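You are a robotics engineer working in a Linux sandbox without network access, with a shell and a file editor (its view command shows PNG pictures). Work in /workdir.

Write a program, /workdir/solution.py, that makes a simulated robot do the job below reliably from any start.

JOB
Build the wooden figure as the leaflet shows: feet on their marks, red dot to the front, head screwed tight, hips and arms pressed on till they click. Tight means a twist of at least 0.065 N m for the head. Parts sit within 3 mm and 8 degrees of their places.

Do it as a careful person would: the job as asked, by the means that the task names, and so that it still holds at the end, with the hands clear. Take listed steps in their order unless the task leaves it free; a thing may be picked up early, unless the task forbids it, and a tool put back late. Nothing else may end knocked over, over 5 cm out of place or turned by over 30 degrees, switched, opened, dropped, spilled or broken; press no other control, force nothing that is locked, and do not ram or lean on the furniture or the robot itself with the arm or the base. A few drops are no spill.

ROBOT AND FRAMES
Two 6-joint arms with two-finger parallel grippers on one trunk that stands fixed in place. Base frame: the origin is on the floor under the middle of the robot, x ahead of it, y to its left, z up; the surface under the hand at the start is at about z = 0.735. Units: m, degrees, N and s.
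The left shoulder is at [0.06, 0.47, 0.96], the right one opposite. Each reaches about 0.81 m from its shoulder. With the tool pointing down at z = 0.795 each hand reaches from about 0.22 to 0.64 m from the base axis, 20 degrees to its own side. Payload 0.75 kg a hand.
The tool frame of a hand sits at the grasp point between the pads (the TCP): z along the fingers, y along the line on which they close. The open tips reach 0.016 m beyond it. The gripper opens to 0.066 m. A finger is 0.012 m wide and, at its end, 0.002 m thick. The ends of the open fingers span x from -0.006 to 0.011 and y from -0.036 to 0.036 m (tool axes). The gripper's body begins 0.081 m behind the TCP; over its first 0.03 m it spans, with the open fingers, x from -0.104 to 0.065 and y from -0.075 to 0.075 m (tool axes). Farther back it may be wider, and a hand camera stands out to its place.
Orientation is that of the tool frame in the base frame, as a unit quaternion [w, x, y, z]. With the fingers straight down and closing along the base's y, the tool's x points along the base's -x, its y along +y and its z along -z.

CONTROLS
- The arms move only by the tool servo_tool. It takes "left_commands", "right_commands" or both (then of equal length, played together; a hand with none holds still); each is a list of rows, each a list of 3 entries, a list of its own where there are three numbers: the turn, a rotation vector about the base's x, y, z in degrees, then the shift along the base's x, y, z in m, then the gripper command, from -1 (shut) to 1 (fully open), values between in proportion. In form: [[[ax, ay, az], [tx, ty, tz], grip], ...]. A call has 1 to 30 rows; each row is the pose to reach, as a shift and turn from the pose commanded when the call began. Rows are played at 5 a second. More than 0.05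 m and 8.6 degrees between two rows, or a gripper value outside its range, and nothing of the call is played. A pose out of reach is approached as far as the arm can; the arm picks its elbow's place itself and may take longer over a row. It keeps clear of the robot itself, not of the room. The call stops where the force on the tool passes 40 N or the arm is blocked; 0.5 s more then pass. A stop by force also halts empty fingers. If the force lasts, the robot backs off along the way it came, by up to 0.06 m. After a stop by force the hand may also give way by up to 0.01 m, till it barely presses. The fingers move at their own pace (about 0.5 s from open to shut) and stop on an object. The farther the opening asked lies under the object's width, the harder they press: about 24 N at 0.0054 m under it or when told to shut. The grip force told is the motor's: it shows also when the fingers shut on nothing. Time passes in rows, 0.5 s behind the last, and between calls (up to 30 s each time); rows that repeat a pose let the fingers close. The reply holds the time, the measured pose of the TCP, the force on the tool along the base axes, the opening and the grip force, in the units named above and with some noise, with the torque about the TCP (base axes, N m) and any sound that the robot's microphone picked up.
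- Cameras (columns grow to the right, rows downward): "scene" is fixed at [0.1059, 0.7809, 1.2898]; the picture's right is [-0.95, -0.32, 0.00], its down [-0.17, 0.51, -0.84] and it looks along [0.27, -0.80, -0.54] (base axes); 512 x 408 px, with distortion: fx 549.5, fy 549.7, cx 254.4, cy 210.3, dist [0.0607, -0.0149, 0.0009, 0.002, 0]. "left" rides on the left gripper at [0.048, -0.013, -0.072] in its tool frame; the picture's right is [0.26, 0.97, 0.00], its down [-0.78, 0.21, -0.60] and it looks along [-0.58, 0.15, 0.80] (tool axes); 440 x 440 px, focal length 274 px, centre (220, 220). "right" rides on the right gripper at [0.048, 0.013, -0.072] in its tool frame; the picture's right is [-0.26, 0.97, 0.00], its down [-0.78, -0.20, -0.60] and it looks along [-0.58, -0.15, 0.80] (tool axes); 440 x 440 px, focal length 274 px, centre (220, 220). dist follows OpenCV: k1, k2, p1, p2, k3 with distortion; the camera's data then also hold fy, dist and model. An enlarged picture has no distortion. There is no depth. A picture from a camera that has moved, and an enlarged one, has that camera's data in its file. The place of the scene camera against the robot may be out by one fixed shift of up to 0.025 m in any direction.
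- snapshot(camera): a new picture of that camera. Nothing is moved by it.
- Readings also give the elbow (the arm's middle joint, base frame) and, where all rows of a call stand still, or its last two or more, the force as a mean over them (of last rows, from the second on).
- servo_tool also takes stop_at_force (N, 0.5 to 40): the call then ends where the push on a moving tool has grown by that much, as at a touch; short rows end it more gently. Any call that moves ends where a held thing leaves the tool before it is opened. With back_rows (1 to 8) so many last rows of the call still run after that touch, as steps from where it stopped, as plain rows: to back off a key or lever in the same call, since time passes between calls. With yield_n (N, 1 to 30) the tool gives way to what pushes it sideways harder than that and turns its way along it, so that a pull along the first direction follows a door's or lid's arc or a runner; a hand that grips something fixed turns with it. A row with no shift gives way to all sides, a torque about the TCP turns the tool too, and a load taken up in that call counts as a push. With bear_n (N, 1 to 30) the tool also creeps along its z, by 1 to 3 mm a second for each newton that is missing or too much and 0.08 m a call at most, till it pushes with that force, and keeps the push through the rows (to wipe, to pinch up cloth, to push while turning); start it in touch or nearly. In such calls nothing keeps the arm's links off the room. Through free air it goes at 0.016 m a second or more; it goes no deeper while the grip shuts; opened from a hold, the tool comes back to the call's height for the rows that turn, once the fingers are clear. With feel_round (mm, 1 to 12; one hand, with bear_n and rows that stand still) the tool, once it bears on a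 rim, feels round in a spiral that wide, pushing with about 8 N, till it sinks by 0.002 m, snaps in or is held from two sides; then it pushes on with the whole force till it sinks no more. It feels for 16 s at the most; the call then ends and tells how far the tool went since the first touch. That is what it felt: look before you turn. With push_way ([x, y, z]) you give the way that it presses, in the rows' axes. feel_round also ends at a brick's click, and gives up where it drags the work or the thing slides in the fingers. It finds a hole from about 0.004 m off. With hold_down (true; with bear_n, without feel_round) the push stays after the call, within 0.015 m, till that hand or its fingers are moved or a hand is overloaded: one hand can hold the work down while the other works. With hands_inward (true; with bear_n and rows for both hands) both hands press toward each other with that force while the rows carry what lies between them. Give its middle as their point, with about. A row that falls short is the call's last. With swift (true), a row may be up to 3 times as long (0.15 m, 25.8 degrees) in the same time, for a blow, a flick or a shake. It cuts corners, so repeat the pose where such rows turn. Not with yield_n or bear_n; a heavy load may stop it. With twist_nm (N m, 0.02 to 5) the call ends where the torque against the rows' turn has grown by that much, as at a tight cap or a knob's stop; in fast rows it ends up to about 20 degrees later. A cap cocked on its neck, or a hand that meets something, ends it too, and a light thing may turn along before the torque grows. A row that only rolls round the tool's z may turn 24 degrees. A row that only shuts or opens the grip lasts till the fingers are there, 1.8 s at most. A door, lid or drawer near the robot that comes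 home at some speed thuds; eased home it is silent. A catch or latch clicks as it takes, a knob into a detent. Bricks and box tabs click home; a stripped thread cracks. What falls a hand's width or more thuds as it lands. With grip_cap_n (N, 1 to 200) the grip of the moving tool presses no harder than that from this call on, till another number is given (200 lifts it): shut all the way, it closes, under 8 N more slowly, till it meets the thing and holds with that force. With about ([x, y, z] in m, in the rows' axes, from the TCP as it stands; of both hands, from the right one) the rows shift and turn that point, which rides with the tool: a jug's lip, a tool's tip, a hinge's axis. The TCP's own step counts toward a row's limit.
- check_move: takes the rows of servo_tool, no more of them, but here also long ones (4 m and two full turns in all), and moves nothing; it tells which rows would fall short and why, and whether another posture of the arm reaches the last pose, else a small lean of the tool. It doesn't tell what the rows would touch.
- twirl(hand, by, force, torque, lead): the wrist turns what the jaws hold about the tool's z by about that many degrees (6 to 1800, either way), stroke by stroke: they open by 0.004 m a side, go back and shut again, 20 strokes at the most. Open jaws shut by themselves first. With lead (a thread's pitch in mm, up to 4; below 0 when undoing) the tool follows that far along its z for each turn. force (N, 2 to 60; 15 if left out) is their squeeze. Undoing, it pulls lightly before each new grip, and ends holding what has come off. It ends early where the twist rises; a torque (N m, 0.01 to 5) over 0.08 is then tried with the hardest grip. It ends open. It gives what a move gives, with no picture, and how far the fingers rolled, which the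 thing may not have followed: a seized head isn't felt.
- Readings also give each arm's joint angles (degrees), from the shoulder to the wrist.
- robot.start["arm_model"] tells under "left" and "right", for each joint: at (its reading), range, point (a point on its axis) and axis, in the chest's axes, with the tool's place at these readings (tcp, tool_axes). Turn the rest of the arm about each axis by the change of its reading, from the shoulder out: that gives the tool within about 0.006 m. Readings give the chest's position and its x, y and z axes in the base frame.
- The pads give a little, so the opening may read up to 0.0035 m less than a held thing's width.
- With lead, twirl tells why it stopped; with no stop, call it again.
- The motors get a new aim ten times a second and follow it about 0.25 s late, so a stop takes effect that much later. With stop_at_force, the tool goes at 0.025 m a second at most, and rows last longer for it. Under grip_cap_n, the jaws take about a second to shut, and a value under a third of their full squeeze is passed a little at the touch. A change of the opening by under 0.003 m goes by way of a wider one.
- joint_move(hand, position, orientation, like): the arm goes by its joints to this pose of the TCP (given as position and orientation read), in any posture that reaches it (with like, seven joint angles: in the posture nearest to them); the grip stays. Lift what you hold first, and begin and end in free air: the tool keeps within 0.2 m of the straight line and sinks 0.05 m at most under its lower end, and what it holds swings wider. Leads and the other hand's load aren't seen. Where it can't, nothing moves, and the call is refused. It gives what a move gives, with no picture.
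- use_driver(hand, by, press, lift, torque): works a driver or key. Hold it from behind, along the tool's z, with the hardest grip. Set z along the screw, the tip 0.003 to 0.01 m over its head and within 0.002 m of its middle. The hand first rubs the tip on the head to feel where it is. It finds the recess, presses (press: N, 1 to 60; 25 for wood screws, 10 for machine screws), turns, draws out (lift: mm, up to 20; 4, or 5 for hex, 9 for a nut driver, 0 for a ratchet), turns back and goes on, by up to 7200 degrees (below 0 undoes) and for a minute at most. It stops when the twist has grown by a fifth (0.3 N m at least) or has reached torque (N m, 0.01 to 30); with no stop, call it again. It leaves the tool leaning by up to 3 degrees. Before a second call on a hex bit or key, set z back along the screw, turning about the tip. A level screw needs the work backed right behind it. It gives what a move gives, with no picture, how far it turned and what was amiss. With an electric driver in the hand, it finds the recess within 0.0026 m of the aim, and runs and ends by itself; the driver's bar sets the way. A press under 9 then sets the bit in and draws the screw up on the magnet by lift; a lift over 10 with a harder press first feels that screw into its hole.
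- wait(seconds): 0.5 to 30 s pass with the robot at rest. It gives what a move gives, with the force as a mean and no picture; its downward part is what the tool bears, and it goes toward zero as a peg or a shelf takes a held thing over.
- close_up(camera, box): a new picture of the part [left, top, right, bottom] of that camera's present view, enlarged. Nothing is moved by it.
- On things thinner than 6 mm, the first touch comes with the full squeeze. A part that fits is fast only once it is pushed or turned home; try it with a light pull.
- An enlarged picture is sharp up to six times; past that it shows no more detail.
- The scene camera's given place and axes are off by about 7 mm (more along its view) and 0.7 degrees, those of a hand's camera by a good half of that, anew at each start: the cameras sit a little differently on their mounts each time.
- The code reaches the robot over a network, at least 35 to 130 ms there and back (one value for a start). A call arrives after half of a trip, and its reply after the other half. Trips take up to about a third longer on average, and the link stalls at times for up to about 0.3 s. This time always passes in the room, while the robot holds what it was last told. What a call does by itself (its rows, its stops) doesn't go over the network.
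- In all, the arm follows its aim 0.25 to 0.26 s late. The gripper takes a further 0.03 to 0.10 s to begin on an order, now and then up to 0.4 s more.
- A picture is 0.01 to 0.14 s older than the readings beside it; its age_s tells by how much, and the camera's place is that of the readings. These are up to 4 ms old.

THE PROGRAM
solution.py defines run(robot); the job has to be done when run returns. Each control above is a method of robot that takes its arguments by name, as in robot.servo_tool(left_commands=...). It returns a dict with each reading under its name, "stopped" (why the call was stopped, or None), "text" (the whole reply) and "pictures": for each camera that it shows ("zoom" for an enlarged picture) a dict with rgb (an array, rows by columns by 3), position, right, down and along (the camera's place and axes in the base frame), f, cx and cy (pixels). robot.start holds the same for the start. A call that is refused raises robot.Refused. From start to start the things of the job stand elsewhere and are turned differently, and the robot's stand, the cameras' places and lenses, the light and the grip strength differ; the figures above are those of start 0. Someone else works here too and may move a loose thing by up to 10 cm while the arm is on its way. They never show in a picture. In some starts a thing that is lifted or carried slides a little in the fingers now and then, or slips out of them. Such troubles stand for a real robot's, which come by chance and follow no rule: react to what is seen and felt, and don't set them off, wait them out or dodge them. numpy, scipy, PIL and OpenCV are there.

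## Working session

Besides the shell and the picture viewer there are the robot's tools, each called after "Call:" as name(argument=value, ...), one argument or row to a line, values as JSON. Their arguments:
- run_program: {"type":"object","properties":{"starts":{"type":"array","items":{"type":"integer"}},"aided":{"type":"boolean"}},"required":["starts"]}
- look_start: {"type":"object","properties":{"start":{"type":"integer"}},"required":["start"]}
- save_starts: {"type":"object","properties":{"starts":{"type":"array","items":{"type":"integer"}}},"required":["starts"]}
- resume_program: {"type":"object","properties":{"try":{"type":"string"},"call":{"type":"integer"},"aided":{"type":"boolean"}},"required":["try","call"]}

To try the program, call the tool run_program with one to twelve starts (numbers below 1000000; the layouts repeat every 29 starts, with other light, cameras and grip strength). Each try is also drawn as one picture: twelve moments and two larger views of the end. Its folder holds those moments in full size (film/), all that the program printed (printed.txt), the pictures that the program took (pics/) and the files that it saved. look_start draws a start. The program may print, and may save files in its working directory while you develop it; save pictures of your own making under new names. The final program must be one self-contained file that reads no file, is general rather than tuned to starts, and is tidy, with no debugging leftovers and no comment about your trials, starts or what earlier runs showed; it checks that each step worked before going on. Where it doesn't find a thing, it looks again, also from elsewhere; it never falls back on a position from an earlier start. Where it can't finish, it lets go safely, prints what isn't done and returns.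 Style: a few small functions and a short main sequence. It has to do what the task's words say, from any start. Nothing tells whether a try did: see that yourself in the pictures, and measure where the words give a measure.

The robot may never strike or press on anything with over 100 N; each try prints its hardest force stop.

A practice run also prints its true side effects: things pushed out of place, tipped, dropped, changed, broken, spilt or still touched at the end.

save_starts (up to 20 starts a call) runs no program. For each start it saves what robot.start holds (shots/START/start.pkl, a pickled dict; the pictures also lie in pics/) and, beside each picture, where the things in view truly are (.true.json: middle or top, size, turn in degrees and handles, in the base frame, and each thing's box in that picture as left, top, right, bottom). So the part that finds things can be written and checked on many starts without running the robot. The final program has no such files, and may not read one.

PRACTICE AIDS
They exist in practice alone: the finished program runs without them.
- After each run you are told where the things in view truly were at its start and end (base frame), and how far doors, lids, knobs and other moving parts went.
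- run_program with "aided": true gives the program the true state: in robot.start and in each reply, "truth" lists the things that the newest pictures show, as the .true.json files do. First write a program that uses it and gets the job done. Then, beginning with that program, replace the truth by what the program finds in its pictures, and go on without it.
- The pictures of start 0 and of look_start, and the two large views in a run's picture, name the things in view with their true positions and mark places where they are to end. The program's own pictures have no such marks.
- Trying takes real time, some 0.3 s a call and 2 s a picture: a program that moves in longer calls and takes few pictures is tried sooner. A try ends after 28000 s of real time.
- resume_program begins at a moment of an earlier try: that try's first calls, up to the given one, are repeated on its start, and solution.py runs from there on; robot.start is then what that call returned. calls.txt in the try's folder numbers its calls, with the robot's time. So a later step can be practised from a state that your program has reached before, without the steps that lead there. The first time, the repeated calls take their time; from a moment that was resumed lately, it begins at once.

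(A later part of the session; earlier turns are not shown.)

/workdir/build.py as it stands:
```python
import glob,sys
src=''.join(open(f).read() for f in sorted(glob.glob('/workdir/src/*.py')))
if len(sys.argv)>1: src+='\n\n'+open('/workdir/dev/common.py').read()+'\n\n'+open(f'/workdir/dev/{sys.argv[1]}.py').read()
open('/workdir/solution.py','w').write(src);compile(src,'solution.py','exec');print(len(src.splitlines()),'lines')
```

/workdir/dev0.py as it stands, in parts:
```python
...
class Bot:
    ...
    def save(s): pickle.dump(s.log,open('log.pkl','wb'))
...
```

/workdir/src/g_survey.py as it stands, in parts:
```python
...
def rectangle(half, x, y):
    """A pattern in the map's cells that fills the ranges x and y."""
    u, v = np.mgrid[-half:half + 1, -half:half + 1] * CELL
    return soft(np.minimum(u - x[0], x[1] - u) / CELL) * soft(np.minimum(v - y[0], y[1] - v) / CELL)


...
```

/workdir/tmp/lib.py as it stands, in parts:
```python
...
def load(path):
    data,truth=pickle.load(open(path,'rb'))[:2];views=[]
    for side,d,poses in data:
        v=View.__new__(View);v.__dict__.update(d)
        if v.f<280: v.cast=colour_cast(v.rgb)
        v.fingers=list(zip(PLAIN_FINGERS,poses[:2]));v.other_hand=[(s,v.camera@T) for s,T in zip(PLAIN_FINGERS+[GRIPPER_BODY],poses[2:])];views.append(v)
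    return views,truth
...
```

```bash
cd /workdir; python3 build.py; python3 tmp/unused.py; cp solution.py bak/final_029.py
```

```text
2246 lines
undefined set()
227 functions; longest [(45, 'fit'), (30, 'visible_edges'), (30, 'find_edges'), (28, 'identify'), (26, 'inspect'), (25, 'measure'), (25, 'covering_views'), (24, 'route')]
```

Call:
run_program(
  starts=[71,79,81,29,30,32,34,41],
  aided=false,
)

```text
start 71: the program ran to its end; ended at 2352 s after 1626 calls; force stops 2, the hardest at 40 N; side effects: none; picture: runs/029_start71/film.png
truly, at the start (base frame, m): figure base middle [0.542, 0.074, 0.807], turned 174.0 degrees; shin with foot middle [0.494, 0.222, 0.775], turned -27.0 degrees; thigh middle [0.349, 0.199, 0.763], turned 72.0 degrees; shin with foot middle [0.357, 0.153, 0.763], turned 176.0 degrees; thigh middle [0.538, 0.196, 0.775], turned -42.0 degrees; waist ball middle [0.662, 0.206, 0.742], turned 38.0 degrees; chest piece middle [0.412, 0.073, 0.756], turned 137.0 degrees; neck middle [0.376, -0.13, 0.74], turned 126.0 degrees; hips with spine middle [0.6, -0.054, 0.798], turned 27.0 degrees; head middle [0.529, -0.149, 0.764], turned -94.0 degrees; hanging arm middle [0.436, 0.216, 0.742], turned -173.0 degrees; waving arm middle [0.397, -0.044, 0.742], turned -126.0 degrees; trunk parts board middle [0.568, -0.101, 0.749], turned -94.0 degrees; leg parts board middle [0.56, 0.235, 0.751], turned -90.0 degrees; yellow t-shirt middle [0.552, 0.469, 0.761], its own corners (two of the hem, then the upper outer ends) [[0.57, 0.461, 0.736], [0.536, 0.519, 0.736], [0.514, 0.556, 0.74], [0.619, 0.396, 0.736]], the middle of its top edge [0.552, 0.584, 0.736], 24% lying open
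truly, at the end (base frame, m): figure base middle [0.485, 0.24, 0.817], turned -144.0 degrees; shin with foot middle [0.542, 0.303, 0.775], turned -28.0 degrees; thigh middle [0.349, 0.199, 0.763], turned 72.0 degrees; shin with foot middle [0.334, -0.023, 0.763], turned 84.0 degrees; thigh middle [0.577, 0.279, 0.756], turned -22.0 degrees; waist ball middle [0.662, 0.206, 0.742], turned 38.0 degrees; chest piece middle [0.443, -0.054, 0.756], turned 120.0 degrees; neck middle [0.376, -0.13, 0.74], turned 126.0 degrees; hips with spine middle [0.6, -0.054, 0.798], turned 27.0 degrees; head middle [0.529, -0.149, 0.764], turned -94.0 degrees; hanging arm middle [0.46, 0.322, 0.742], turned -152.0 degrees; waving arm middle [0.397, -0.044, 0.742], turned -126.0 degrees; yellow t-shirt middle [0.552, 0.469, 0.761], its own corners (two of the hem, then the upper outer ends) [[0.57, 0.461, 0.736], [0.536, 0.519, 0.736], [0.514, 0.556, 0.74], [0.619, 0.396, 0.736]], the middle of its top edge [0.552, 0.584, 0.736], 24% lying open
Setback: the base does not rest as it was put down
Setback: the left hand was stopped: stopped in row 3 (left hand): the held thing left the tool; the commanded pose is now the measured one
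Setback: these parts are nowhere to be seen: hanging arm
Setback: these parts are nowhere to be seen: hanging arm
Setback: these parts are nowhere to be seen: hanging arm
Setback: these parts are nowhere to be seen: hanging arm
Setback: these parts are nowhere to be seen: hanging arm
Setback: these parts are nowhere to be seen: hanging arm
Not done: shin, shin, thigh, thigh, hips, waist, chest, neck, head, hanging arm, waving arm

start 79: the program ran to its end; ended at 1527 s after 1193 calls; force stops 0; side effects: none; picture: runs/029_start79/film.png
truly, at the start (base frame, m): figure base middle [0.474, 0.0, 0.807], turned -135.0 degrees; shin with foot middle [0.531, -0.151, 0.763], turned -129.0 degrees; thigh middle [0.637, 0.165, 0.763], turned 45.0 degrees; shin with foot middle [0.369, 0.039, 0.763], turned 62.0 degrees; thigh middle [0.524, -0.085, 0.763], turned -89.0 degrees; waist ball middle [0.407, -0.303, 0.742], turned -49.0 degrees; chest piece middle [0.494, -0.213, 0.756], turned -159.0 degrees; neck middle [0.58, -0.136, 0.74], turned -136.0 degrees; hips with spine middle [0.415, -0.182, 0.798], turned 37.0 degrees; head middle [0.337, -0.193, 0.764], turned 34.0 degrees; hanging arm middle [0.53, 0.154, 0.742], turned 131.0 degrees; waving arm middle [0.316, -0.054, 0.742], turned -156.0 degrees; trunk parts board middle [0.405, -0.175, 0.749], turned -135.0 degrees; leaflet middle [0.66, -0.243, 0.868], turned -135.0 degrees; leg parts board middle [0.633, 0.053, 0.751], turned -135.0 degrees
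truly, at the end (base frame, m): figure base middle [0.324, -0.042, 0.807], turned -101.0 degrees; shin with foot middle [0.318, -0.028, 0.783], turned -99.0 degrees; thigh middle [0.322, -0.055, 0.839], turned -26.0 degrees; shin with foot middle [0.312, -0.053, 0.783], turned -101.0 degrees; thigh middle [0.326, -0.029, 0.839], turned -53.0 degrees; waist ball middle [0.324, -0.042, 0.902], turned 93.0 degrees; chest piece middle [0.324, -0.042, 0.93], turned -101.0 degrees; neck middle [0.325, -0.043, 0.957], turned -132.0 degrees; hips with spine middle [0.324, -0.042, 0.919], turned 79.0 degrees; head middle [0.324, -0.042, 0.979], turned 155.0 degrees; hanging arm middle [0.333, 0.005, 0.899], turned -100.0 degrees; waving arm middle [0.311, -0.112, 0.965], turned -101.0 degrees; trunk parts board middle [0.405, -0.175, 0.749], turned -135.0 degrees
Setback: the waving arm does not go on
Setback: the waving arm does not go on
The figure is built.

start 81: the program ran to its end; ended at 927 s after 708 calls; force stops 0; side effects: none; picture: runs/029_start81/film.png
truly, at the start (base frame, m): figure base middle [0.38, -0.018, 0.807], turned -88.0 degrees; shin with foot middle [0.254, -0.13, 0.763], turned -22.0 degrees; thigh middle [0.416, 0.2, 0.763], turned -64.0 degrees; shin with foot middle [0.54, -0.078, 0.763], turned 37.0 degrees; thigh middle [0.285, 0.009, 0.763], turned 62.0 degrees; waist ball middle [0.474, -0.087, 0.742], turned -92.0 degrees; chest piece middle [0.504, -0.25, 0.768], turned 80.0 degrees; neck middle [0.26, 0.093, 0.74], turned 174.0 degrees; hips with spine middle [0.547, 0.045, 0.786], turned 15.0 degrees; head middle [0.443, -0.264, 0.764], turned 102.0 degrees; hanging arm middle [0.34, 0.142, 0.742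], turned 167.0 degrees; waving arm middle [0.334, -0.192, 0.742], turned -115.0 degrees; leg parts board middle [0.46, 0.135, 0.751], turned -90.0 degrees; trunk parts board middle [0.466, -0.2, 0.749], turned -91.0 degrees; yellow t-shirt middle [0.452, 0.369, 0.761], its own corners (two of the hem, then the upper outer ends) [[0.47, 0.361, 0.736], [0.436, 0.419, 0.736], [0.414, 0.456, 0.74], [0.519, 0.296, 0.736]], the middle of its top edge [0.452, 0.484, 0.736], 24% lying open; leaflet middle [0.689, -0.055, 0.868], turned -90.0 degrees
truly, at the end (base frame, m): figure base middle [0.348, -0.049, 0.807], turned -89.0 degrees; shin with foot middle [0.339, -0.035, 0.783], turned -89.0 degrees; thigh middle [0.348, -0.062, 0.839], turned -179.0 degrees; shin with foot middle [0.339, -0.061, 0.783], turned -89.0 degrees; thigh middle [0.348, -0.035, 0.839], turned 98.0 degrees; waist ball middle [0.349, -0.049, 0.902], turned -50.0 degrees; chest piece middle [0.348, -0.049, 0.93], turned -89.0 degrees; neck middle [0.348, -0.048, 0.957], turned 91.0 degrees; hips with spine middle [0.348, -0.049, 0.919], turned 91.0 degrees; head middle [0.348, -0.049, 0.979], turned 160.0 degrees; hanging arm middle [0.347, -0.001, 0.899], turned -86.0 degrees; waving arm middle [0.351, -0.119, 0.965], turned -87.0 degrees; yellow t-shirt middle [0.452, 0.369, 0.761], its own corners (two of the hem, then the upper outer ends) [[0.47, 0.361, 0.736], [0.436, 0.419, 0.736], [0.414, 0.456, 0.74], [0.519, 0.296, 0.736]], the middle of its top edge [0.452, 0.484, 0.736], 24% lying open; trunk parts board middle [0.466, -0.2, 0.749], turned -91.0 degrees; leg parts board middle [0.46, 0.135, 0.751], turned -90.0 degrees
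The figure is built.

start 29: the program ran to its end; ended at 1229 s after 891 calls; force stops 0; side effects: none; picture: runs/029_start29/film.png
truly, at the start (base frame, m): figure base middle [0.326, 0.131, 0.807], turned -83.0 degrees; shin with foot middle [0.509, 0.153, 0.763], turned -77.0 degrees; thigh middle [0.514, 0.248, 0.763], turned -67.0 degrees; shin with foot middle [0.318, 0.376, 0.763], turned -110.0 degrees; thigh middle [0.516, 0.373, 0.763], turned -170.0 degrees; waist ball middle [0.201, 0.212, 0.742], turned 123.0 degrees; chest piece middle [0.435, 0.061, 0.756], turned 104.0 degrees; neck middle [0.278, -0.106, 0.74], turned 76.0 degrees; hips with spine middle [0.537, -0.024, 0.774], turned 94.0 degrees; head middle [0.374, -0.087, 0.764], turned -90.0 degrees; hanging arm middle [0.294, 0.271, 0.742], turned -175.0 degrees; waving arm middle [0.247, -0.027, 0.742], turned -138.0 degrees; yellow t-shirt middle [0.402, 0.519, 0.761], its own corners (two of the hem, then the upper outer ends) [[0.42, 0.511, 0.736], [0.386, 0.57, 0.736], [0.364, 0.606, 0.74], [0.468, 0.446, 0.736]], the middle of its top edge [0.402, 0.634, 0.736], 24% lying open; leg parts board middle [0.41, 0.285, 0.751], turned -90.0 degrees; trunk parts board middle [0.41, -0.037, 0.749], turned -90.0 degrees; leaflet middle [0.642, 0.127, 0.868], turned -89.0 degrees
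truly, at the end (base frame, m): figure base middle [0.297, 0.091, 0.807], turned -87.0 degrees; shin with foot middle [0.288, 0.077, 0.783], turned -87.0 degrees; thigh middle [0.297, 0.077, 0.839], turned -155.0 degrees; shin with foot middle [0.288, 0.103, 0.783], turned -85.0 degrees; thigh middle [0.297, 0.104, 0.839], turned 160.0 degrees; waist ball middle [0.297, 0.091, 0.902], turned -132.0 degrees; chest piece middle [0.297, 0.091, 0.93], turned -86.0 degrees; neck middle [0.297, 0.091, 0.957], turned -45.0 degrees; hips with spine middle [0.297, 0.091, 0.919], turned 94.0 degrees; head middle [0.297, 0.091, 0.979], turned 134.0 degrees; hanging arm middle [0.294, 0.138, 0.899], turned -87.0 degrees; waving arm middle [0.301, 0.02, 0.965], turned -87.0 degrees; leg parts board middle [0.41, 0.285, 0.751], turned -90.0 degrees; yellow t-shirt middle [0.402, 0.519, 0.761], its own corners (two of the hem, then the upper outer ends) [[0.42, 0.511, 0.736], [0.386, 0.57, 0.736], [0.364, 0.606, 0.74], [0.468, 0.446, 0.736]], the middle of its top edge [0.402, 0.634, 0.736], 24% lying open
Setback: the shin is not in the fingers as it should be
The figure is built.

start 30: the program ran to its end; ended at 945 s after 717 calls; force stops 0; side effects: none; picture: runs/029_start30/film.png
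truly, at the start (base frame, m): figure base middle [0.361, 0.087, 0.807], turned -90.0 degrees; shin with foot middle [0.25, 0.01, 0.763], turned 39.0 degrees; thigh middle [0.498, 0.183, 0.744], turned -170.0 degrees; shin with foot middle [0.5, 0.044, 0.763], turned -58.0 degrees; thigh middle [0.244, 0.182, 0.763], turned 180.0 degrees; waist ball middle [0.515, -0.192, 0.742], turned 179.0 degrees; chest piece middle [0.463, -0.043, 0.768], turned 157.0 degrees; neck middle [0.465, 0.09, 0.74], turned -36.0 degrees; hips with spine middle [0.456, -0.18, 0.786], turned 180.0 degrees; head middle [0.424, -0.137, 0.764], turned -90.0 degrees; hanging arm middle [0.325, 0.236, 0.742], turned -158.0 degrees; waving arm middle [0.333, -0.082, 0.742], turned -96.0 degrees; trunk parts board middle [0.46, -0.087, 0.749], turned -90.0 degrees; leg parts board middle [0.46, 0.266, 0.751], turned -99.0 degrees; leaflet middle [0.679, 0.087, 0.868], turned -86.0 degrees; yellow t-shirt middle [0.452, 0.469, 0.761], its own corners (two of the hem, then the upper outer ends) [[0.47, 0.461, 0.736], [0.436, 0.519, 0.736], [0.414, 0.556, 0.74], [0.519, 0.396, 0.736]], the middle of its top edge [0.452, 0.584, 0.736], 24% lying open
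truly, at the end (base frame, m): figure base middle [0.365, 0.075, 0.807], turned -86.0 degrees; shin with foot middle [0.356, 0.087, 0.783], turned -84.0 degrees; thigh middle [0.366, 0.062, 0.839], turned -149.0 degrees; shin with foot middle [0.357, 0.062, 0.783], turned -87.0 degrees; thigh middle [0.365, 0.088, 0.839], turned 56.0 degrees; waist ball middle [0.366, 0.075, 0.902], turned -178.0 degrees; chest piece middle [0.365, 0.075, 0.93], turned -86.0 degrees; neck middle [0.365, 0.075, 0.957], turned -62.0 degrees; hips with spine middle [0.365, 0.075, 0.919], turned -86.0 degrees; head middle [0.365, 0.075, 0.979], turned 170.0 degrees; hanging arm middle [0.361, 0.123, 0.899], turned -84.0 degrees; waving arm middle [0.37, 0.004, 0.965], turned -86.0 degrees; yellow t-shirt middle [0.452, 0.469, 0.761], its own corners (two of the hem, then the upper outer ends) [[0.47, 0.461, 0.736], [0.436, 0.519, 0.736], [0.414, 0.556, 0.74], [0.519, 0.396, 0.736]], the middle of its top edge [0.452, 0.584, 0.736], 24% lying open; leg parts board middle [0.46, 0.269, 0.751], turned -98.0 degrees
The figure is built.

start 32: the program ran to its end; ended at 1149 s after 882 calls; force stops 0; side effects: none; picture: runs/029_start32/film.png
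truly, at the start (base frame, m): figure base middle [0.34, 0.122, 0.807], turned -89.0 degrees; shin with foot middle [0.346, 0.269, 0.775], turned -68.0 degrees; thigh middle [0.486, 0.194, 0.763], turned 43.0 degrees; shin with foot middle [0.421, 0.196, 0.743], turned -79.0 degrees; thigh middle [0.235, 0.144, 0.763], turned -87.0 degrees; waist ball middle [0.528, 0.01, 0.742], turned 128.0 degrees; chest piece middle [0.47, -0.104, 0.768], turned -19.0 degrees; neck middle [0.248, 0.22, 0.74], turned -95.0 degrees; hips with spine middle [0.456, 0.121, 0.786], turned -88.0 degrees; head middle [0.4, -0.103, 0.764], turned -86.0 degrees; hanging arm middle [0.263, 0.311, 0.742], turned -157.0 degrees; waving arm middle [0.258, -0.045, 0.742], turned -121.0 degrees; leg parts board middle [0.406, 0.298, 0.751], turned -80.0 degrees; leaflet middle [0.642, 0.109, 0.868], turned -90.0 degrees; trunk parts board middle [0.433, -0.051, 0.749], turned -86.0 degrees; yellow t-shirt middle [0.402, 0.519, 0.761], its own corners (two of the hem, then the upper outer ends) [[0.42, 0.511, 0.736], [0.386, 0.57, 0.736], [0.364, 0.606, 0.74], [0.469, 0.446, 0.736]], the middle of its top edge [0.402, 0.634, 0.736], 24% lying open
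truly, at the end (base frame, m): figure base middle [0.298, 0.075, 0.807], turned -89.0 degrees; shin with foot middle [0.29, 0.088, 0.783], turned -88.0 degrees; thigh middle [0.298, 0.088, 0.839], turned -5.0 degrees; shin with foot middle [0.29, 0.063, 0.783], turned -90.0 degrees; thigh middle [0.298, 0.063, 0.839], turned -66.0 degrees; waist ball middle [0.298, 0.075, 0.902], turned 80.0 degrees; chest piece middle [0.299, 0.075, 0.93], turned -91.0 degrees; neck middle [0.299, 0.076, 0.957], turned -82.0 degrees; hips with spine middle [0.298, 0.075, 0.919], turned -90.0 degrees; head middle [0.298, 0.075, 0.979], turned -53.0 degrees; hanging arm middle [0.299, 0.123, 0.899], turned -90.0 degrees; waving arm middle [0.298, 0.004, 0.965], turned -90.0 degrees; leg parts board middle [0.406, 0.298, 0.751], turned -80.0 degrees; yellow t-shirt middle [0.402, 0.519, 0.761], its own corners (two of the hem, then the upper outer ends) [[0.42, 0.511, 0.736], [0.386, 0.57, 0.736], [0.364, 0.606, 0.74], [0.469, 0.446, 0.736]], the middle of its top edge [0.402, 0.634, 0.736], 24% lying open
Setback: the waist is not where it was
The figure is built.

start 34: the program ran to its end; ended at 983 s after 746 calls; force stops 0; side effects: none; picture: runs/029_start34/film.png
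truly, at the start (base frame, m): figure base middle [0.328, 0.137, 0.807], turned -87.0 degrees; shin with foot middle [0.53, 0.336, 0.763], turned -84.0 degrees; thigh middle [0.422, 0.366, 0.763], turned -146.0 degrees; shin with foot middle [0.284, 0.373, 0.763], turned -139.0 degrees; thigh middle [0.211, 0.162, 0.763], turned 65.0 degrees; waist ball middle [0.496, 0.126, 0.742], turned -118.0 degrees; chest piece middle [0.517, 0.029, 0.748], turned -90.0 degrees; neck middle [0.451, -0.139, 0.74], turned -98.0 degrees; hips with spine middle [0.512, -0.084, 0.791], turned -4.0 degrees; head middle [0.374, -0.087, 0.764], turned -90.0 degrees; hanging arm middle [0.27, 0.279, 0.742], turned -164.0 degrees; waving arm middle [0.275, -0.066, 0.742], turned -139.0 degrees; trunk parts board middle [0.41, -0.037, 0.749], turned -90.0 degrees; yellow t-shirt middle [0.402, 0.519, 0.761], its own corners (two of the hem, then the upper outer ends) [[0.42, 0.511, 0.736], [0.386, 0.57, 0.736], [0.364, 0.606, 0.74], [0.469, 0.446, 0.736]], the middle of its top edge [0.402, 0.634, 0.736], 24% lying open; leg parts board middle [0.41, 0.285, 0.751], turned -90.0 degrees; leaflet middle [0.643, 0.094, 0.868], turned -89.0 degrees
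truly, at the end (base frame, m): figure base middle [0.308, 0.1, 0.807], turned -92.0 degrees; shin with foot middle [0.299, 0.086, 0.783], turned -89.0 degrees; thigh middle [0.308, 0.113, 0.839], turned 33.0 degrees; shin with foot middle [0.3, 0.113, 0.783], turned -88.0 degrees; thigh middle [0.307, 0.087, 0.839], turned 173.0 degrees; waist ball middle [0.308, 0.1, 0.902], turned -174.0 degrees; chest piece middle [0.308, 0.1, 0.93], turned -92.0 degrees; neck middle [0.308, 0.1, 0.957], turned -116.0 degrees; hips with spine middle [0.308, 0.1, 0.919], turned 89.0 degrees; head middle [0.308, 0.1, 0.979], turned -116.0 degrees; hanging arm middle [0.309, 0.147, 0.899], turned -89.0 degrees; waving arm middle [0.306, 0.029, 0.965], turned -91.0 degrees; leg parts board middle [0.41, 0.285, 0.751], turned -90.0 degrees; yellow t-shirt middle [0.402, 0.519, 0.761], its own corners (two of the hem, then the upper outer ends) [[0.42, 0.511, 0.736], [0.386, 0.57, 0.736], [0.364, 0.606, 0.74], [0.469, 0.446, 0.736]], the middle of its top edge [0.402, 0.634, 0.736], 24% lying open
The figure is built.

start 41: the program ran to its end; ended at 1022 s after 750 calls; force stops 0; side effects: none; picture: runs/029_start41/film.png
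truly, at the start (base frame, m): figure base middle [0.372, 0.081, 0.807], turned -93.0 degrees; shin with foot middle [0.27, 0.042, 0.763], turned 24.0 degrees; thigh middle [0.512, 0.317, 0.763], turned 93.0 degrees; shin with foot middle [0.509, 0.111, 0.763], turned 29.0 degrees; thigh middle [0.421, 0.315, 0.763], turned -44.0 degrees; waist ball middle [0.344, -0.166, 0.742], turned 34.0 degrees; chest piece middle [0.566, -0.021, 0.748], turned -66.0 degrees; neck middle [0.51, 0.055, 0.74], turned -21.0 degrees; hips with spine middle [0.638, -0.139, 0.744], turned -77.0 degrees; head middle [0.448, -0.156, 0.764], turned -86.0 degrees; hanging arm middle [0.297, 0.214, 0.742], turned -180.0 degrees; waving arm middle [0.331, -0.064, 0.742], turned -120.0 degrees; leg parts board middle [0.46, 0.235, 0.751], turned -90.0 degrees; trunk parts board middle [0.48, -0.103, 0.749], turned -86.0 degrees; leaflet middle [0.696, 0.116, 0.868], turned -90.0 degrees
truly, at the end (base frame, m): figure base middle [0.373, 0.08, 0.807], turned -91.0 degrees; shin with foot middle [0.365, 0.092, 0.783], turned -90.0 degrees; thigh middle [0.373, 0.067, 0.839], turned 65.0 degrees; shin with foot middle [0.364, 0.067, 0.783], turned -92.0 degrees; thigh middle [0.374, 0.093, 0.839], turned -111.0 degrees; waist ball middle [0.373, 0.079, 0.902], turned 150.0 degrees; chest piece middle [0.374, 0.08, 0.93], turned -89.0 degrees; neck middle [0.374, 0.08, 0.957], turned 12.0 degrees; hips with spine middle [0.373, 0.08, 0.919], turned 90.0 degrees; head middle [0.373, 0.08, 0.979], turned -6.0 degrees; hanging arm middle [0.373, 0.127, 0.899], turned -90.0 degrees; waving arm middle [0.375, 0.009, 0.965], turned -89.0 degrees; yellow t-shirt middle [0.452, 0.469, 0.761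], its own corners (two of the hem, then the upper outer ends) [[0.47, 0.461, 0.736], [0.436, 0.519, 0.736], [0.414, 0.556, 0.74], [0.519, 0.396, 0.736]], the middle of its top edge [0.452, 0.584, 0.736], 24% lying open; leg parts board middle [0.46, 0.235, 0.751], turned -90.0 degrees
The figure is built.
```

```bash
cd /workdir; ls runs/029_start71 runs/029_start71/film; ls runs/029_start71/pics | wc -l; head -5 runs/029_start71/calls.txt; cat montage.py | head -30
```

```text
runs/029_start71:
calls.txt
film
film.png
pics
printed.txt
solution.py

runs/029_start71/film:
00_0s.png
01_53s.png
02_106s.png
03_222s.png
04_352s.png
05_549s.png
06_797s.png
07_988s.png
08_1230s.png
09_1593s.png
10_1962s.png
11_2352s.png
2000
1 0.8 s joint_move
2 1.6 s joint_move
3 1.6 s snapshot
4 1.7 s snapshot
5 3.8 s servo_tool
import sys
from PIL import Image
def montage(files,out,cols=3,scale=1.0):
    ims=[Image.open(f).convert('RGB') for f in files]
    if scale!=1: ims=[i.resize((int(i.width*scale),int(i.height*scale)),Image.LANCZOS) for i in ims]
    w=max(i.width for i in ims);h=max(i.height for i in ims)
    cols=min(cols,len(ims))
    im=Image.new('RGB',(w*cols,h*((len(ims)+cols-1)//cols)))
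    for k,i in enumerate(ims): im.paste(i,((k%cols)*w,(k//cols)*h))
    im.save(out)
if __name__=='__main__':
    montage(sys.argv[4:],sys.argv[1],int(sys.argv[2]),float(sys.argv[3]))
```

View /workdir/runs/029_start71/film.png

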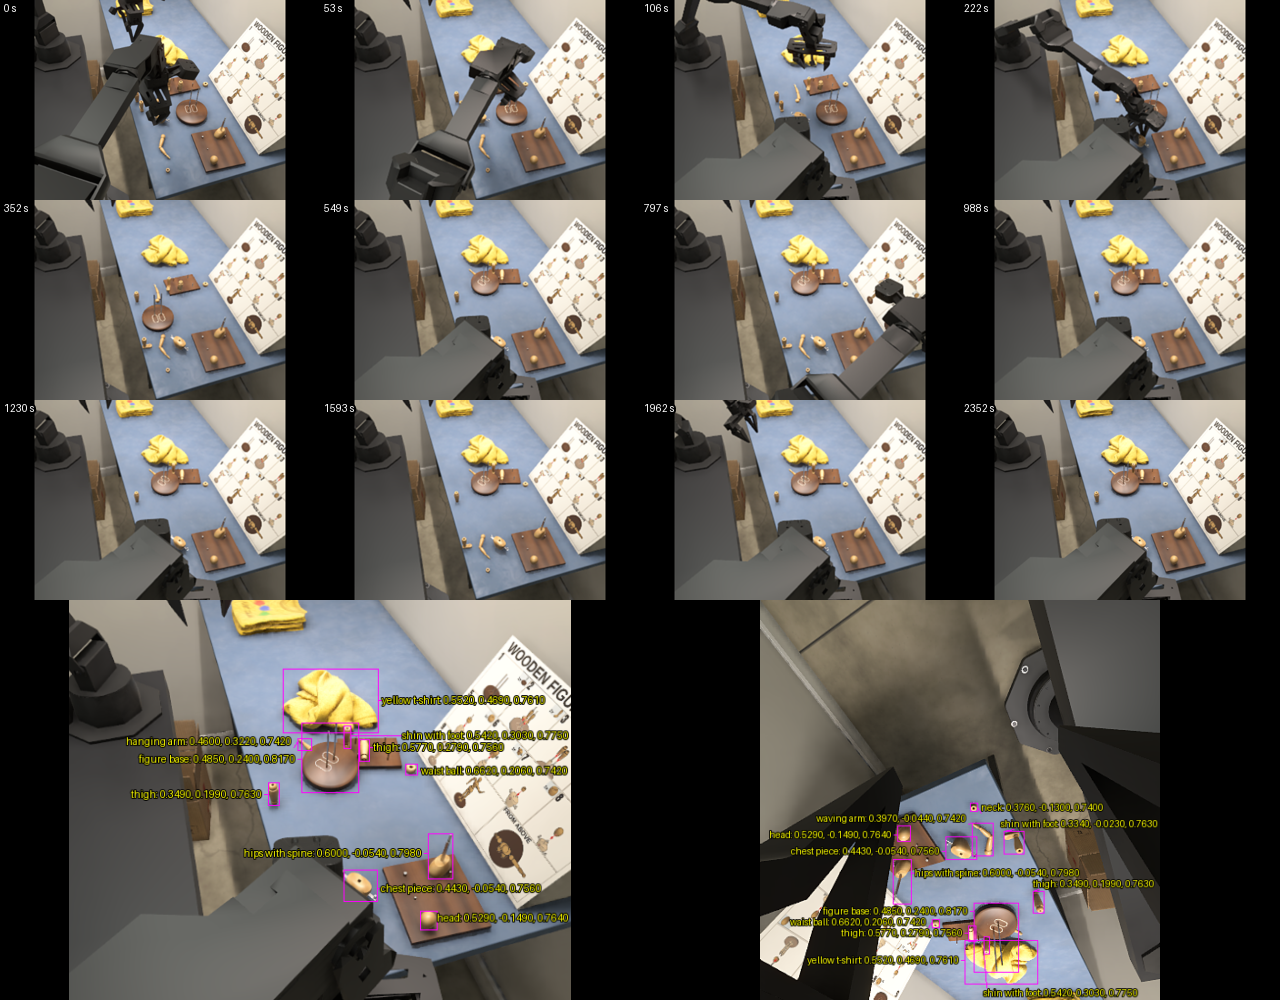

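```bash
cd /workdir; awk '$2>215 && $2<560' runs/029_start71/calls.txt | awk '{printf "%s:%s:%s  ", $1,$2,substr($4,1,5)}' | fold -w 200; echo; ls runs/029_start71/pics | grep png | sed -n 95,175p | tr '\n' ' '; cat runs/029_start71/pics/$(ls runs/029_start71/pics | grep json | sed -n 120p)
```

```text
184:215.4:servo  185:216.3:servo  186:217.9:servo  187:219.5:servo  188:221.4:servo  189:222.4:servo  190:223.6:servo  191:224.7:servo  192:226.1:servo  193:227.7:servo  194:227.7:close  195:230.7:ser
vo  196:235.3:servo  197:236.2:servo  198:236.3:close  199:237.5:servo  200:238.5:servo  201:238.5:close  202:239.7:servo  203:240.7:servo  204:242.2:servo  205:243.8:servo  206:246.9:servo  207:250.0
:servo  208:255.6:servo  209:261.1:servo  210:266.7:servo  211:272.2:servo  212:273.6:servo  213:274.6:servo  214:275.5:servo  215:276.5:servo  216:277.4:servo  217:278.6:servo  218:279.5:servo  219:2
80.9:servo  220:282.4:servo  221:284.0:servo  222:284.1:close  223:289.3:servo  224:289.4:close  225:289.5:snaps  226:289.6:close  227:291.7:servo  228:296.7:servo  229:296.7:close  230:296.9:close  2
31:300.3:servo  232:300.4:close  233:300.6:close  234:305.4:servo  235:305.4:close  236:305.6:close  237:309.3:servo  238:309.3:close  239:309.5:close  240:313.7:servo  241:318.3:servo  242:318.3:clos
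e  243:318.5:close  244:324.1:servo  245:328.4:servo  246:328.5:snaps  247:331.1:servo  248:331.1:snaps  249:333.3:servo  250:333.4:snaps  251:336.8:servo  252:336.8:snaps  253:340.0:servo  254:340.1:
snaps  255:342.4:servo  256:342.5:snaps  257:344.6:servo  258:344.7:snaps  259:347.2:servo  260:352.3:servo  261:352.3:snaps  262:357.8:servo  263:357.8:snaps  264:360.4:servo  265:360.5:snaps  266:36
3.2:servo  267:363.3:snaps  268:368.4:servo  269:373.6:servo  270:373.6:snaps  271:373.7:close  272:376.9:servo  273:376.9:snaps  274:377.0:close  275:381.0:servo  276:381.0:snaps  277:381.1:close  27
8:381.2:close  279:386.8:servo  280:388.1:servo  281:388.2:snaps  282:388.2:close  283:394.0:servo  284:395.4:servo  285:395.5:snaps  286:395.6:close  287:399.6:servo  288:399.6:snaps  289:399.7:close
  290:399.8:close  291:404.7:servo  292:404.8:snaps  293:404.8:close  294:404.9:close  295:409.9:servo  296:409.9:snaps  297:410.0:close  298:413.4:servo  299:413.4:snaps  300:413.5:close  301:413.6:c
lose  302:415.8:servo  303:415.8:snaps  304:415.9:close  305:420.5:servo  306:420.5:snaps  307:420.6:close  308:424.2:servo  309:427.8:servo  310:427.8:snaps  311:427.9:close  312:427.9:close  313:436
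.6:servo  314:438.1:servo  315:444.1:servo  316:445.9:servo  317:446.9:servo  318:446.9:close  319:448.2:servo  320:448.2:close  321:449.6:servo  322:450.6:servo  323:452.1:servo  324:453.7:servo  325
:457.7:servo  326:458.6:servo  327:459.7:servo  328:460.6:servo  329:461.8:servo  330:463.1:servo  331:464.5:servo  332:466.0:servo  333:466.1:close  334:470.9:servo  335:474.5:servo  336:476.3:servo 
 337:479.8:servo  338:479.9:close  339:480.1:snaps  340:480.2:close  341:480.4:close  342:480.6:close  343:480.8:snaps  344:480.9:close  345:481.1:close  346:483.2:servo  347:488.6:servo  348:488.6:cl
ose  349:488.8:close  350:491.8:servo  351:491.9:close  352:492.0:close  353:494.6:servo  354:494.7:close  355:494.8:close  356:497.8:servo  357:497.9:close  358:498.0:close  359:503.0:servo  360:503.
1:close  361:503.2:close  362:509.7:servo  363:511.5:servo  364:511.5:snaps  365:513.9:servo  366:514.0:snaps  367:518.0:servo  368:518.0:snaps  369:521.6:servo  370:521.7:snaps  371:524.1:servo  372:
524.1:snaps  373:526.7:servo  374:529.9:servo  375:529.9:snaps  376:532.3:servo  377:532.4:snaps  378:534.4:servo  379:534.5:snaps  380:537.5:servo  381:537.5:snaps  382:540.1:servo  383:540.1:snaps  
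384:542.1:servo  385:542.2:snaps  386:549.0:servo  387:554.0:servo  388:554.0:snaps  389:554.1:close  390:554.2:close  391:554.2:close  392:554.3:close  393:554.3:close  394:557.9:servo  395:558.0:sna
ps  396:558.0:close  397:558.1:close  398:558.1:close  399:558.2:close  400:558.2:close  
1056_zoom.png 1057_zoom.png 1058_zoom.png 1060_zoom.png 1062_zoom.png 1063_zoom.png 1065_zoom.png 1066_zoom.png 1068_zoom.png 1069_zoom.png 1072_zoom.png 1073_zoom.png 1076_zoom.png 1077_zoom.png 1079_left.png 107_left.png 1081_left.png 1083_left.png 1085_left.png 1087_left.png 1089_left.png 108_zoom.png 1092_right.png 1094_right.png 1096_right.png 1098_right.png 109_zoom.png 1100_right.png 1104_left.png 1105_zoom.png 1106_zoom.png 1108_left.png 1109_zoom.png 110_zoom.png 1110_zoom.png 1111_zoom.png 1112_zoom.png 1113_zoom.png 1114_zoom.png 1116_left.png 1117_left.png 1118_left.png 111_zoom.png 1120_left.png 1121_zoom.png 1123_left.png 1124_zoom.png 1125_zoom.png 1126_zoom.png 1127_zoom.png 1128_zoom.png 1129_zoom.png 112_zoom.png 1132_left.png 1133_zoom.png 1134_zoom.png 1135_zoom.png 1136_zoom.png 1137_zoom.png 1139_left.png 113_zoom.png 1140_zoom.png 1141_zoom.png 1142_zoom.png 1143_zoom.png 1144_zoom.png 1145_zoom.png 1147_left.png 1148_zoom.png 1149_zoom.png 114_zoom.png 1150_zoom.png 1151_zoom.png 1152_zoom.png 1154_left.png 1155_zoom.png 1158_right.png 1159_zoom.png 115_zoom.png 1160_zoom.png 1161_zoom.png {"position": [0.1294, -0.2323, 0.9893], "right": [-0.5457, 0.8338, -0.0841], "down": [0.5645, 0.44, 0.6984], "along": [0.6193, 0.3336, -0.7107], "f": 273.9, "cx": 220.0, "cy": 220.0, "age_s": 0.028}
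```

```bash
cd /workdir; cat > tmp/pm.py <<'E'
import sys,glob,json,re
from PIL import Image,ImageDraw
import numpy as np
run,a,b=sys.argv[1],int(sys.argv[2]),int(sys.argv[3]);cols=int(sys.argv[4]) if len(sys.argv)>4 else 4;size=int(sys.argv[5]) if len(sys.argv)>5 else 330;step=int(sys.argv[6]) if len(sys.argv)>6 else 1
F=sorted((int(f.split('/')[-1].split('_')[0]),f) for f in glob.glob(f'/workdir/runs/{run}/pics/*.png'));F=[(n,f) for n,f in F if a<=n<=b][::step]
W=Image.new('RGB',(size*cols,size*-(-len(F)//cols)))
for k,(n,f) in enumerate(F):
    im=Image.open(f).convert('RGB').rotate(180).resize((size,size),Image.LANCZOS);j=json.load(open(f[:-3]+'json'));d=ImageDraw.Draw(im);d.rectangle((0,0,size,12),fill='black');d.text((2,0),f"{n} {j['position']} f{j['f']:.0f}",fill='yellow');W.paste(im,(k%cols*size,k//cols*size))
W.save('/workdir/tmp/m.png');print(len(F))
E
python3 tmp/pm.py 029_start71 196 243 4 320
```

```text
6
```

View /workdir/tmp/m.png

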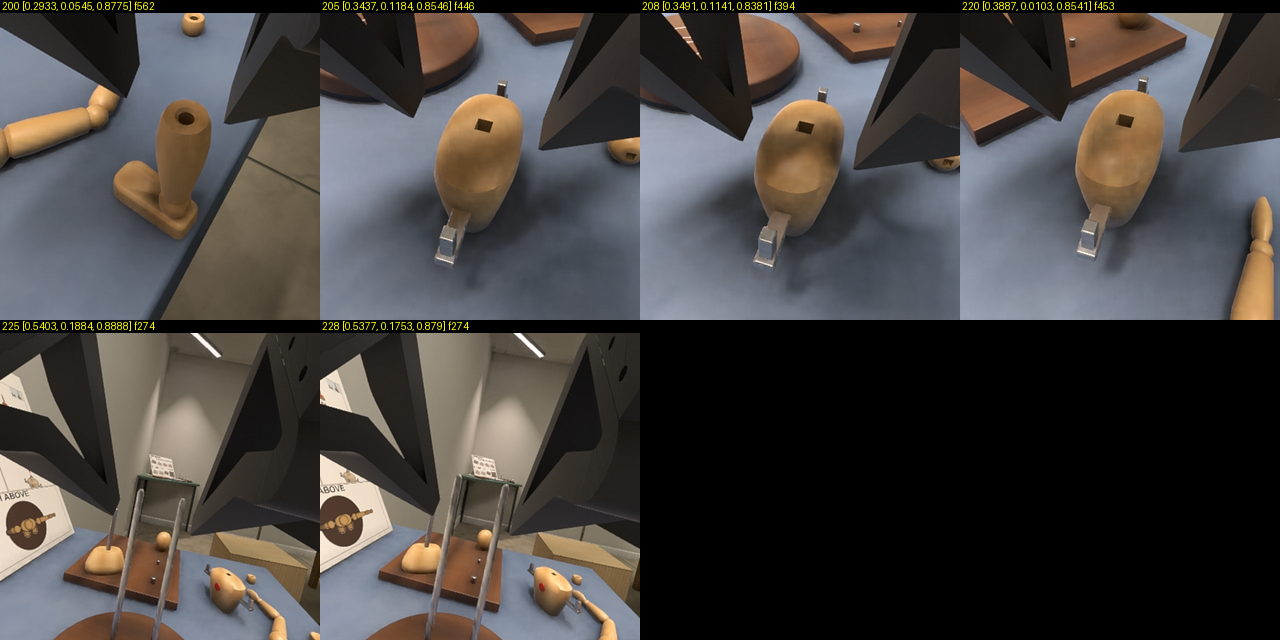

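```bash
cd /workdir; python3 - <<'E'
import glob
F=sorted(int(f.split('/')[-1].split('_')[0]) for f in glob.glob('runs/029_start71/pics/*.png'))
print([n for n in F if 228<n<420])
E
python3 tmp/pm.py 029_start71 229 262 4 320; cp tmp/m.png tmp/m1.png; python3 tmp/pm.py 029_start71 340 380 4 320
```

```text
[252, 254, 255, 256, 260, 261, 263, 264, 266, 267, 269, 270, 274, 275, 278, 281, 283, 285, 287, 289, 291, 295, 297, 299, 301, 305, 306, 308, 309, 311, 312, 313, 316, 317, 321, 322, 324, 325, 326, 328, 329, 330, 332, 333, 335, 336, 337, 340, 341, 343, 344, 347, 348, 349, 356, 358, 372, 377, 378, 379, 380, 381, 382, 383, 384, 388, 389, 391, 392, 394, 395, 397, 398, 400, 401, 404, 406, 409, 411, 413, 416, 418]
6
14
```

View /workdir/tmp/m1.png

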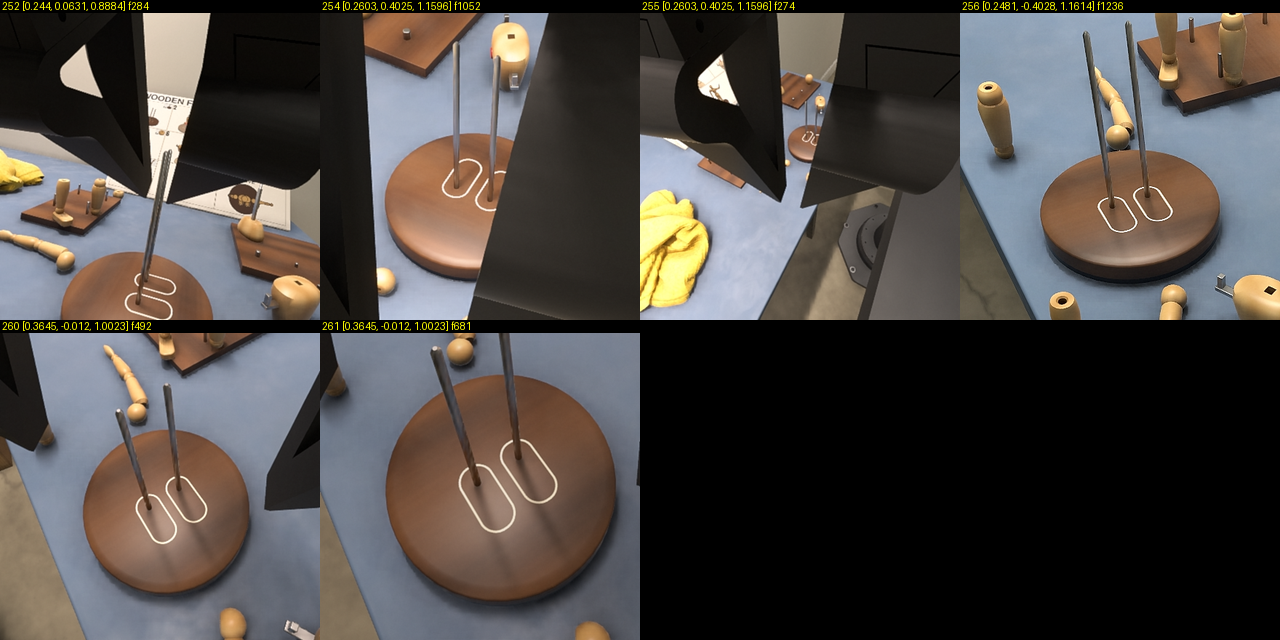

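View /workdir/tmp/m.png

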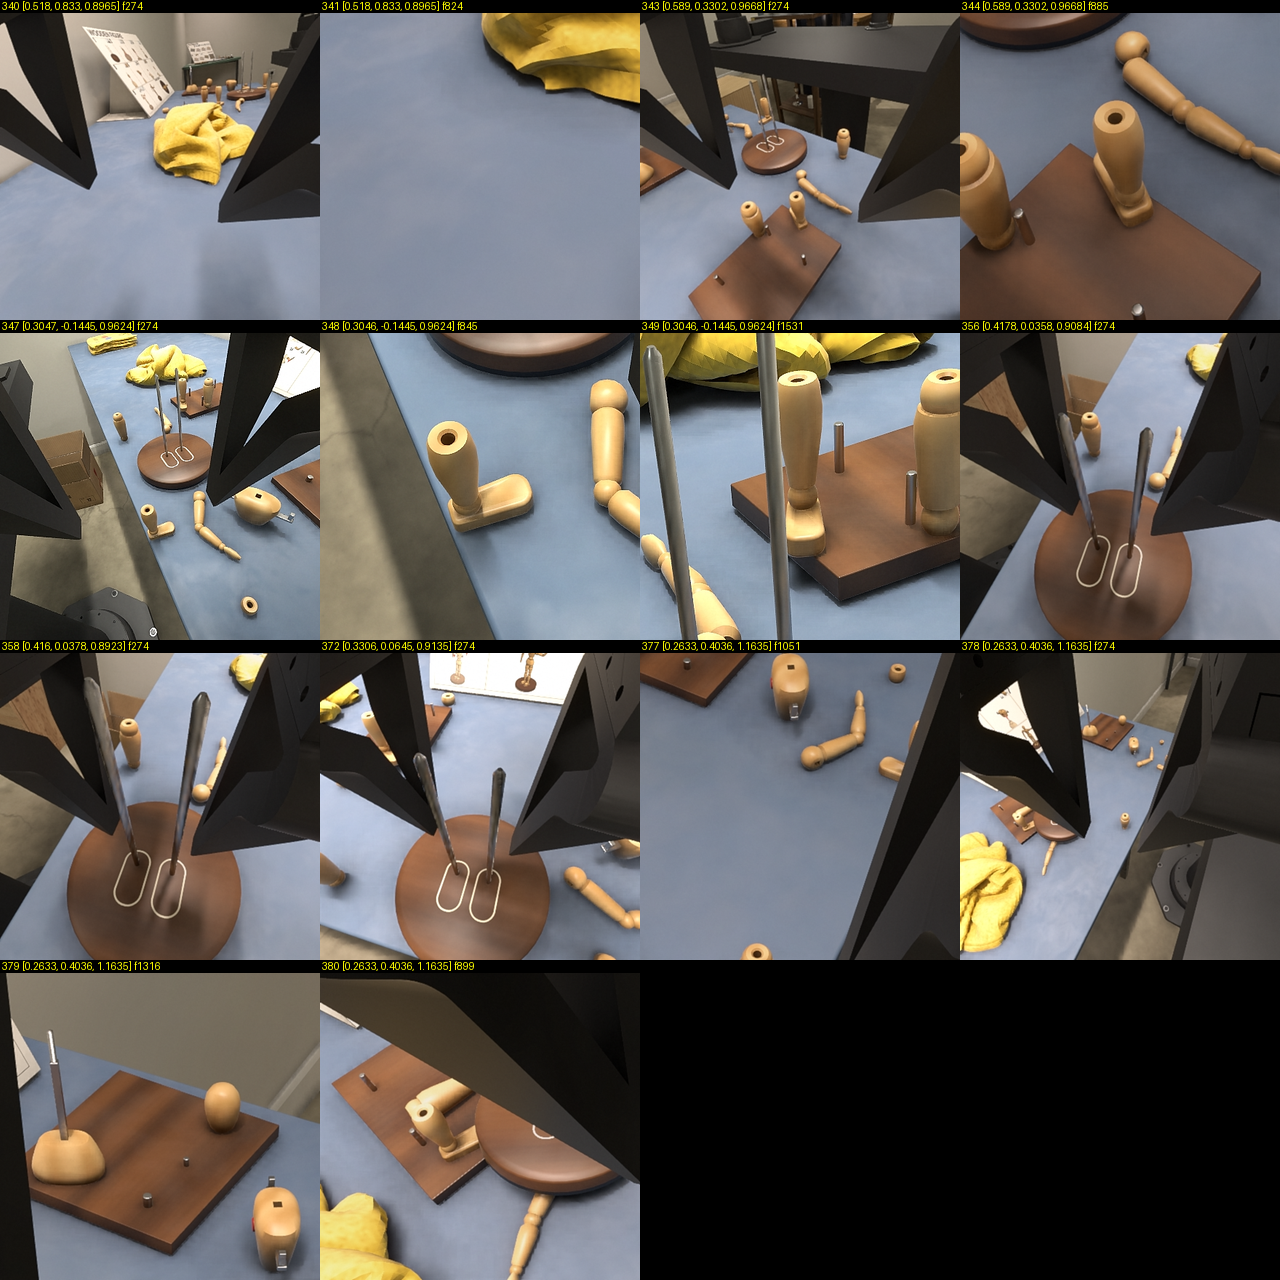

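```bash
cd /workdir; python3 - <<'E'
import glob,json
F=sorted((int(f.split('/')[-1].split('_')[0]),f) for f in glob.glob('runs/029_start79/pics/*.png'))
print(' '.join(f"{n}:{json.load(open(f[:-3]+'json'))['position'][1]:.2f}/{json.load(open(f[:-3]+'json'))['f']:.0f}" for n,f in F if 780<n<1010))
E
```

```text
781:-0.26/673 786:-0.11/368 787:-0.26/1584 788:-0.26/677 790:-0.11/368 791:-0.26/1573 792:-0.26/677 797:-0.11/368 798:-0.26/1579 799:-0.26/679 801:-0.11/368 802:-0.26/1567 803:-0.26/678 807:-0.11/370 808:-0.26/1557 809:-0.26/677 811:-0.11/369 812:-0.26/1539 813:-0.26/679 818:-0.11/368 819:-0.26/1596 820:-0.26/678 822:-0.11/369 823:-0.26/1598 824:-0.26/678 829:-0.11/368 830:-0.26/1571 831:-0.26/678 833:-0.11/369 834:-0.26/1563 835:-0.26/680 840:-0.11/370 841:-0.26/1565 842:-0.26/681 844:-0.11/370 845:-0.26/1559 846:-0.26/681 852:-0.11/365 853:-0.26/1586 854:-0.26/677 856:-0.11/367 857:-0.26/1582 858:-0.26/679 863:-0.11/368 864:-0.26/1565 865:-0.26/678 867:-0.11/367 868:-0.26/1551 869:-0.26/680 874:-0.11/369 875:-0.26/1590 876:-0.26/681 878:-0.11/369 879:-0.26/1577 880:-0.26/682 885:-0.11/370 886:-0.26/1577 887:-0.26/682 904:0.41/1130 905:0.41/274 906:0.41/1326 907:-0.40/1048 910:0.14/638 911:0.14/695 913:0.11/571 914:0.11/620 918:-0.25/637 919:-0.25/438 921:-0.24/656 922:-0.24/531 924:-0.05/579 925:-0.05/490 928:0.22/274 930:0.26/274 932:0.11/274 934:0.36/274 937:0.53/274 939:0.45/274 942:-0.52/274 944:-0.29/274 946:-0.19/274 948:-0.27/274 950:-0.07/274 954:0.02/274 955:0.02/837 957:0.03/274 958:0.03/1154 960:0.26/274 961:0.26/1179 963:0.26/274 964:0.26/1036 967:-0.15/274 968:-0.15/1194 973:0.06/319 976:0.07/274 984:-0.40/1045 990:-0.13/274 991:-0.25/323 992:-0.13/1057 993:-0.25/1258 994:-0.13/362 995:-0.25/1497 996:-0.25/658 999:-0.12/368 1000:-0.25/1541 1001:-0.25/665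 1006:-0.12/371 1007:-0.25/1557 1008:-0.25/668
```

```bash
cd /workdir; cat > tmp/pl.py <<'E'
import sys,glob,json,re
from PIL import Image,ImageDraw
run,cols,size=sys.argv[1],int(sys.argv[2]),int(sys.argv[3]);N=[int(a) for a in sys.argv[4:]]
F=[(n,glob.glob(f'/workdir/runs/{run}/pics/{n:03d}_*.png')[0]) for n in N]
W=Image.new('RGB',(size*cols,size*-(-len(F)//cols)))
for k,(n,f) in enumerate(F):
    im=Image.open(f).convert('RGB').rotate(180).resize((size,size),Image.LANCZOS);j=json.load(open(f[:-3]+'json'));d=ImageDraw.Draw(im);d.rectangle((0,0,size,12),fill='black');d.text((2,0),f"{n} {j['position']} f{j['f']:.0f}",fill='yellow');W.paste(im,(k%cols*size,k//cols*size))
W.save('/workdir/tmp/m.png')
E
python3 tmp/pl.py 029_start79 4 340 786 787 788 791 797 798 801 802 811 812 822 823 833 834 844 845
```

```text
(no output)
```

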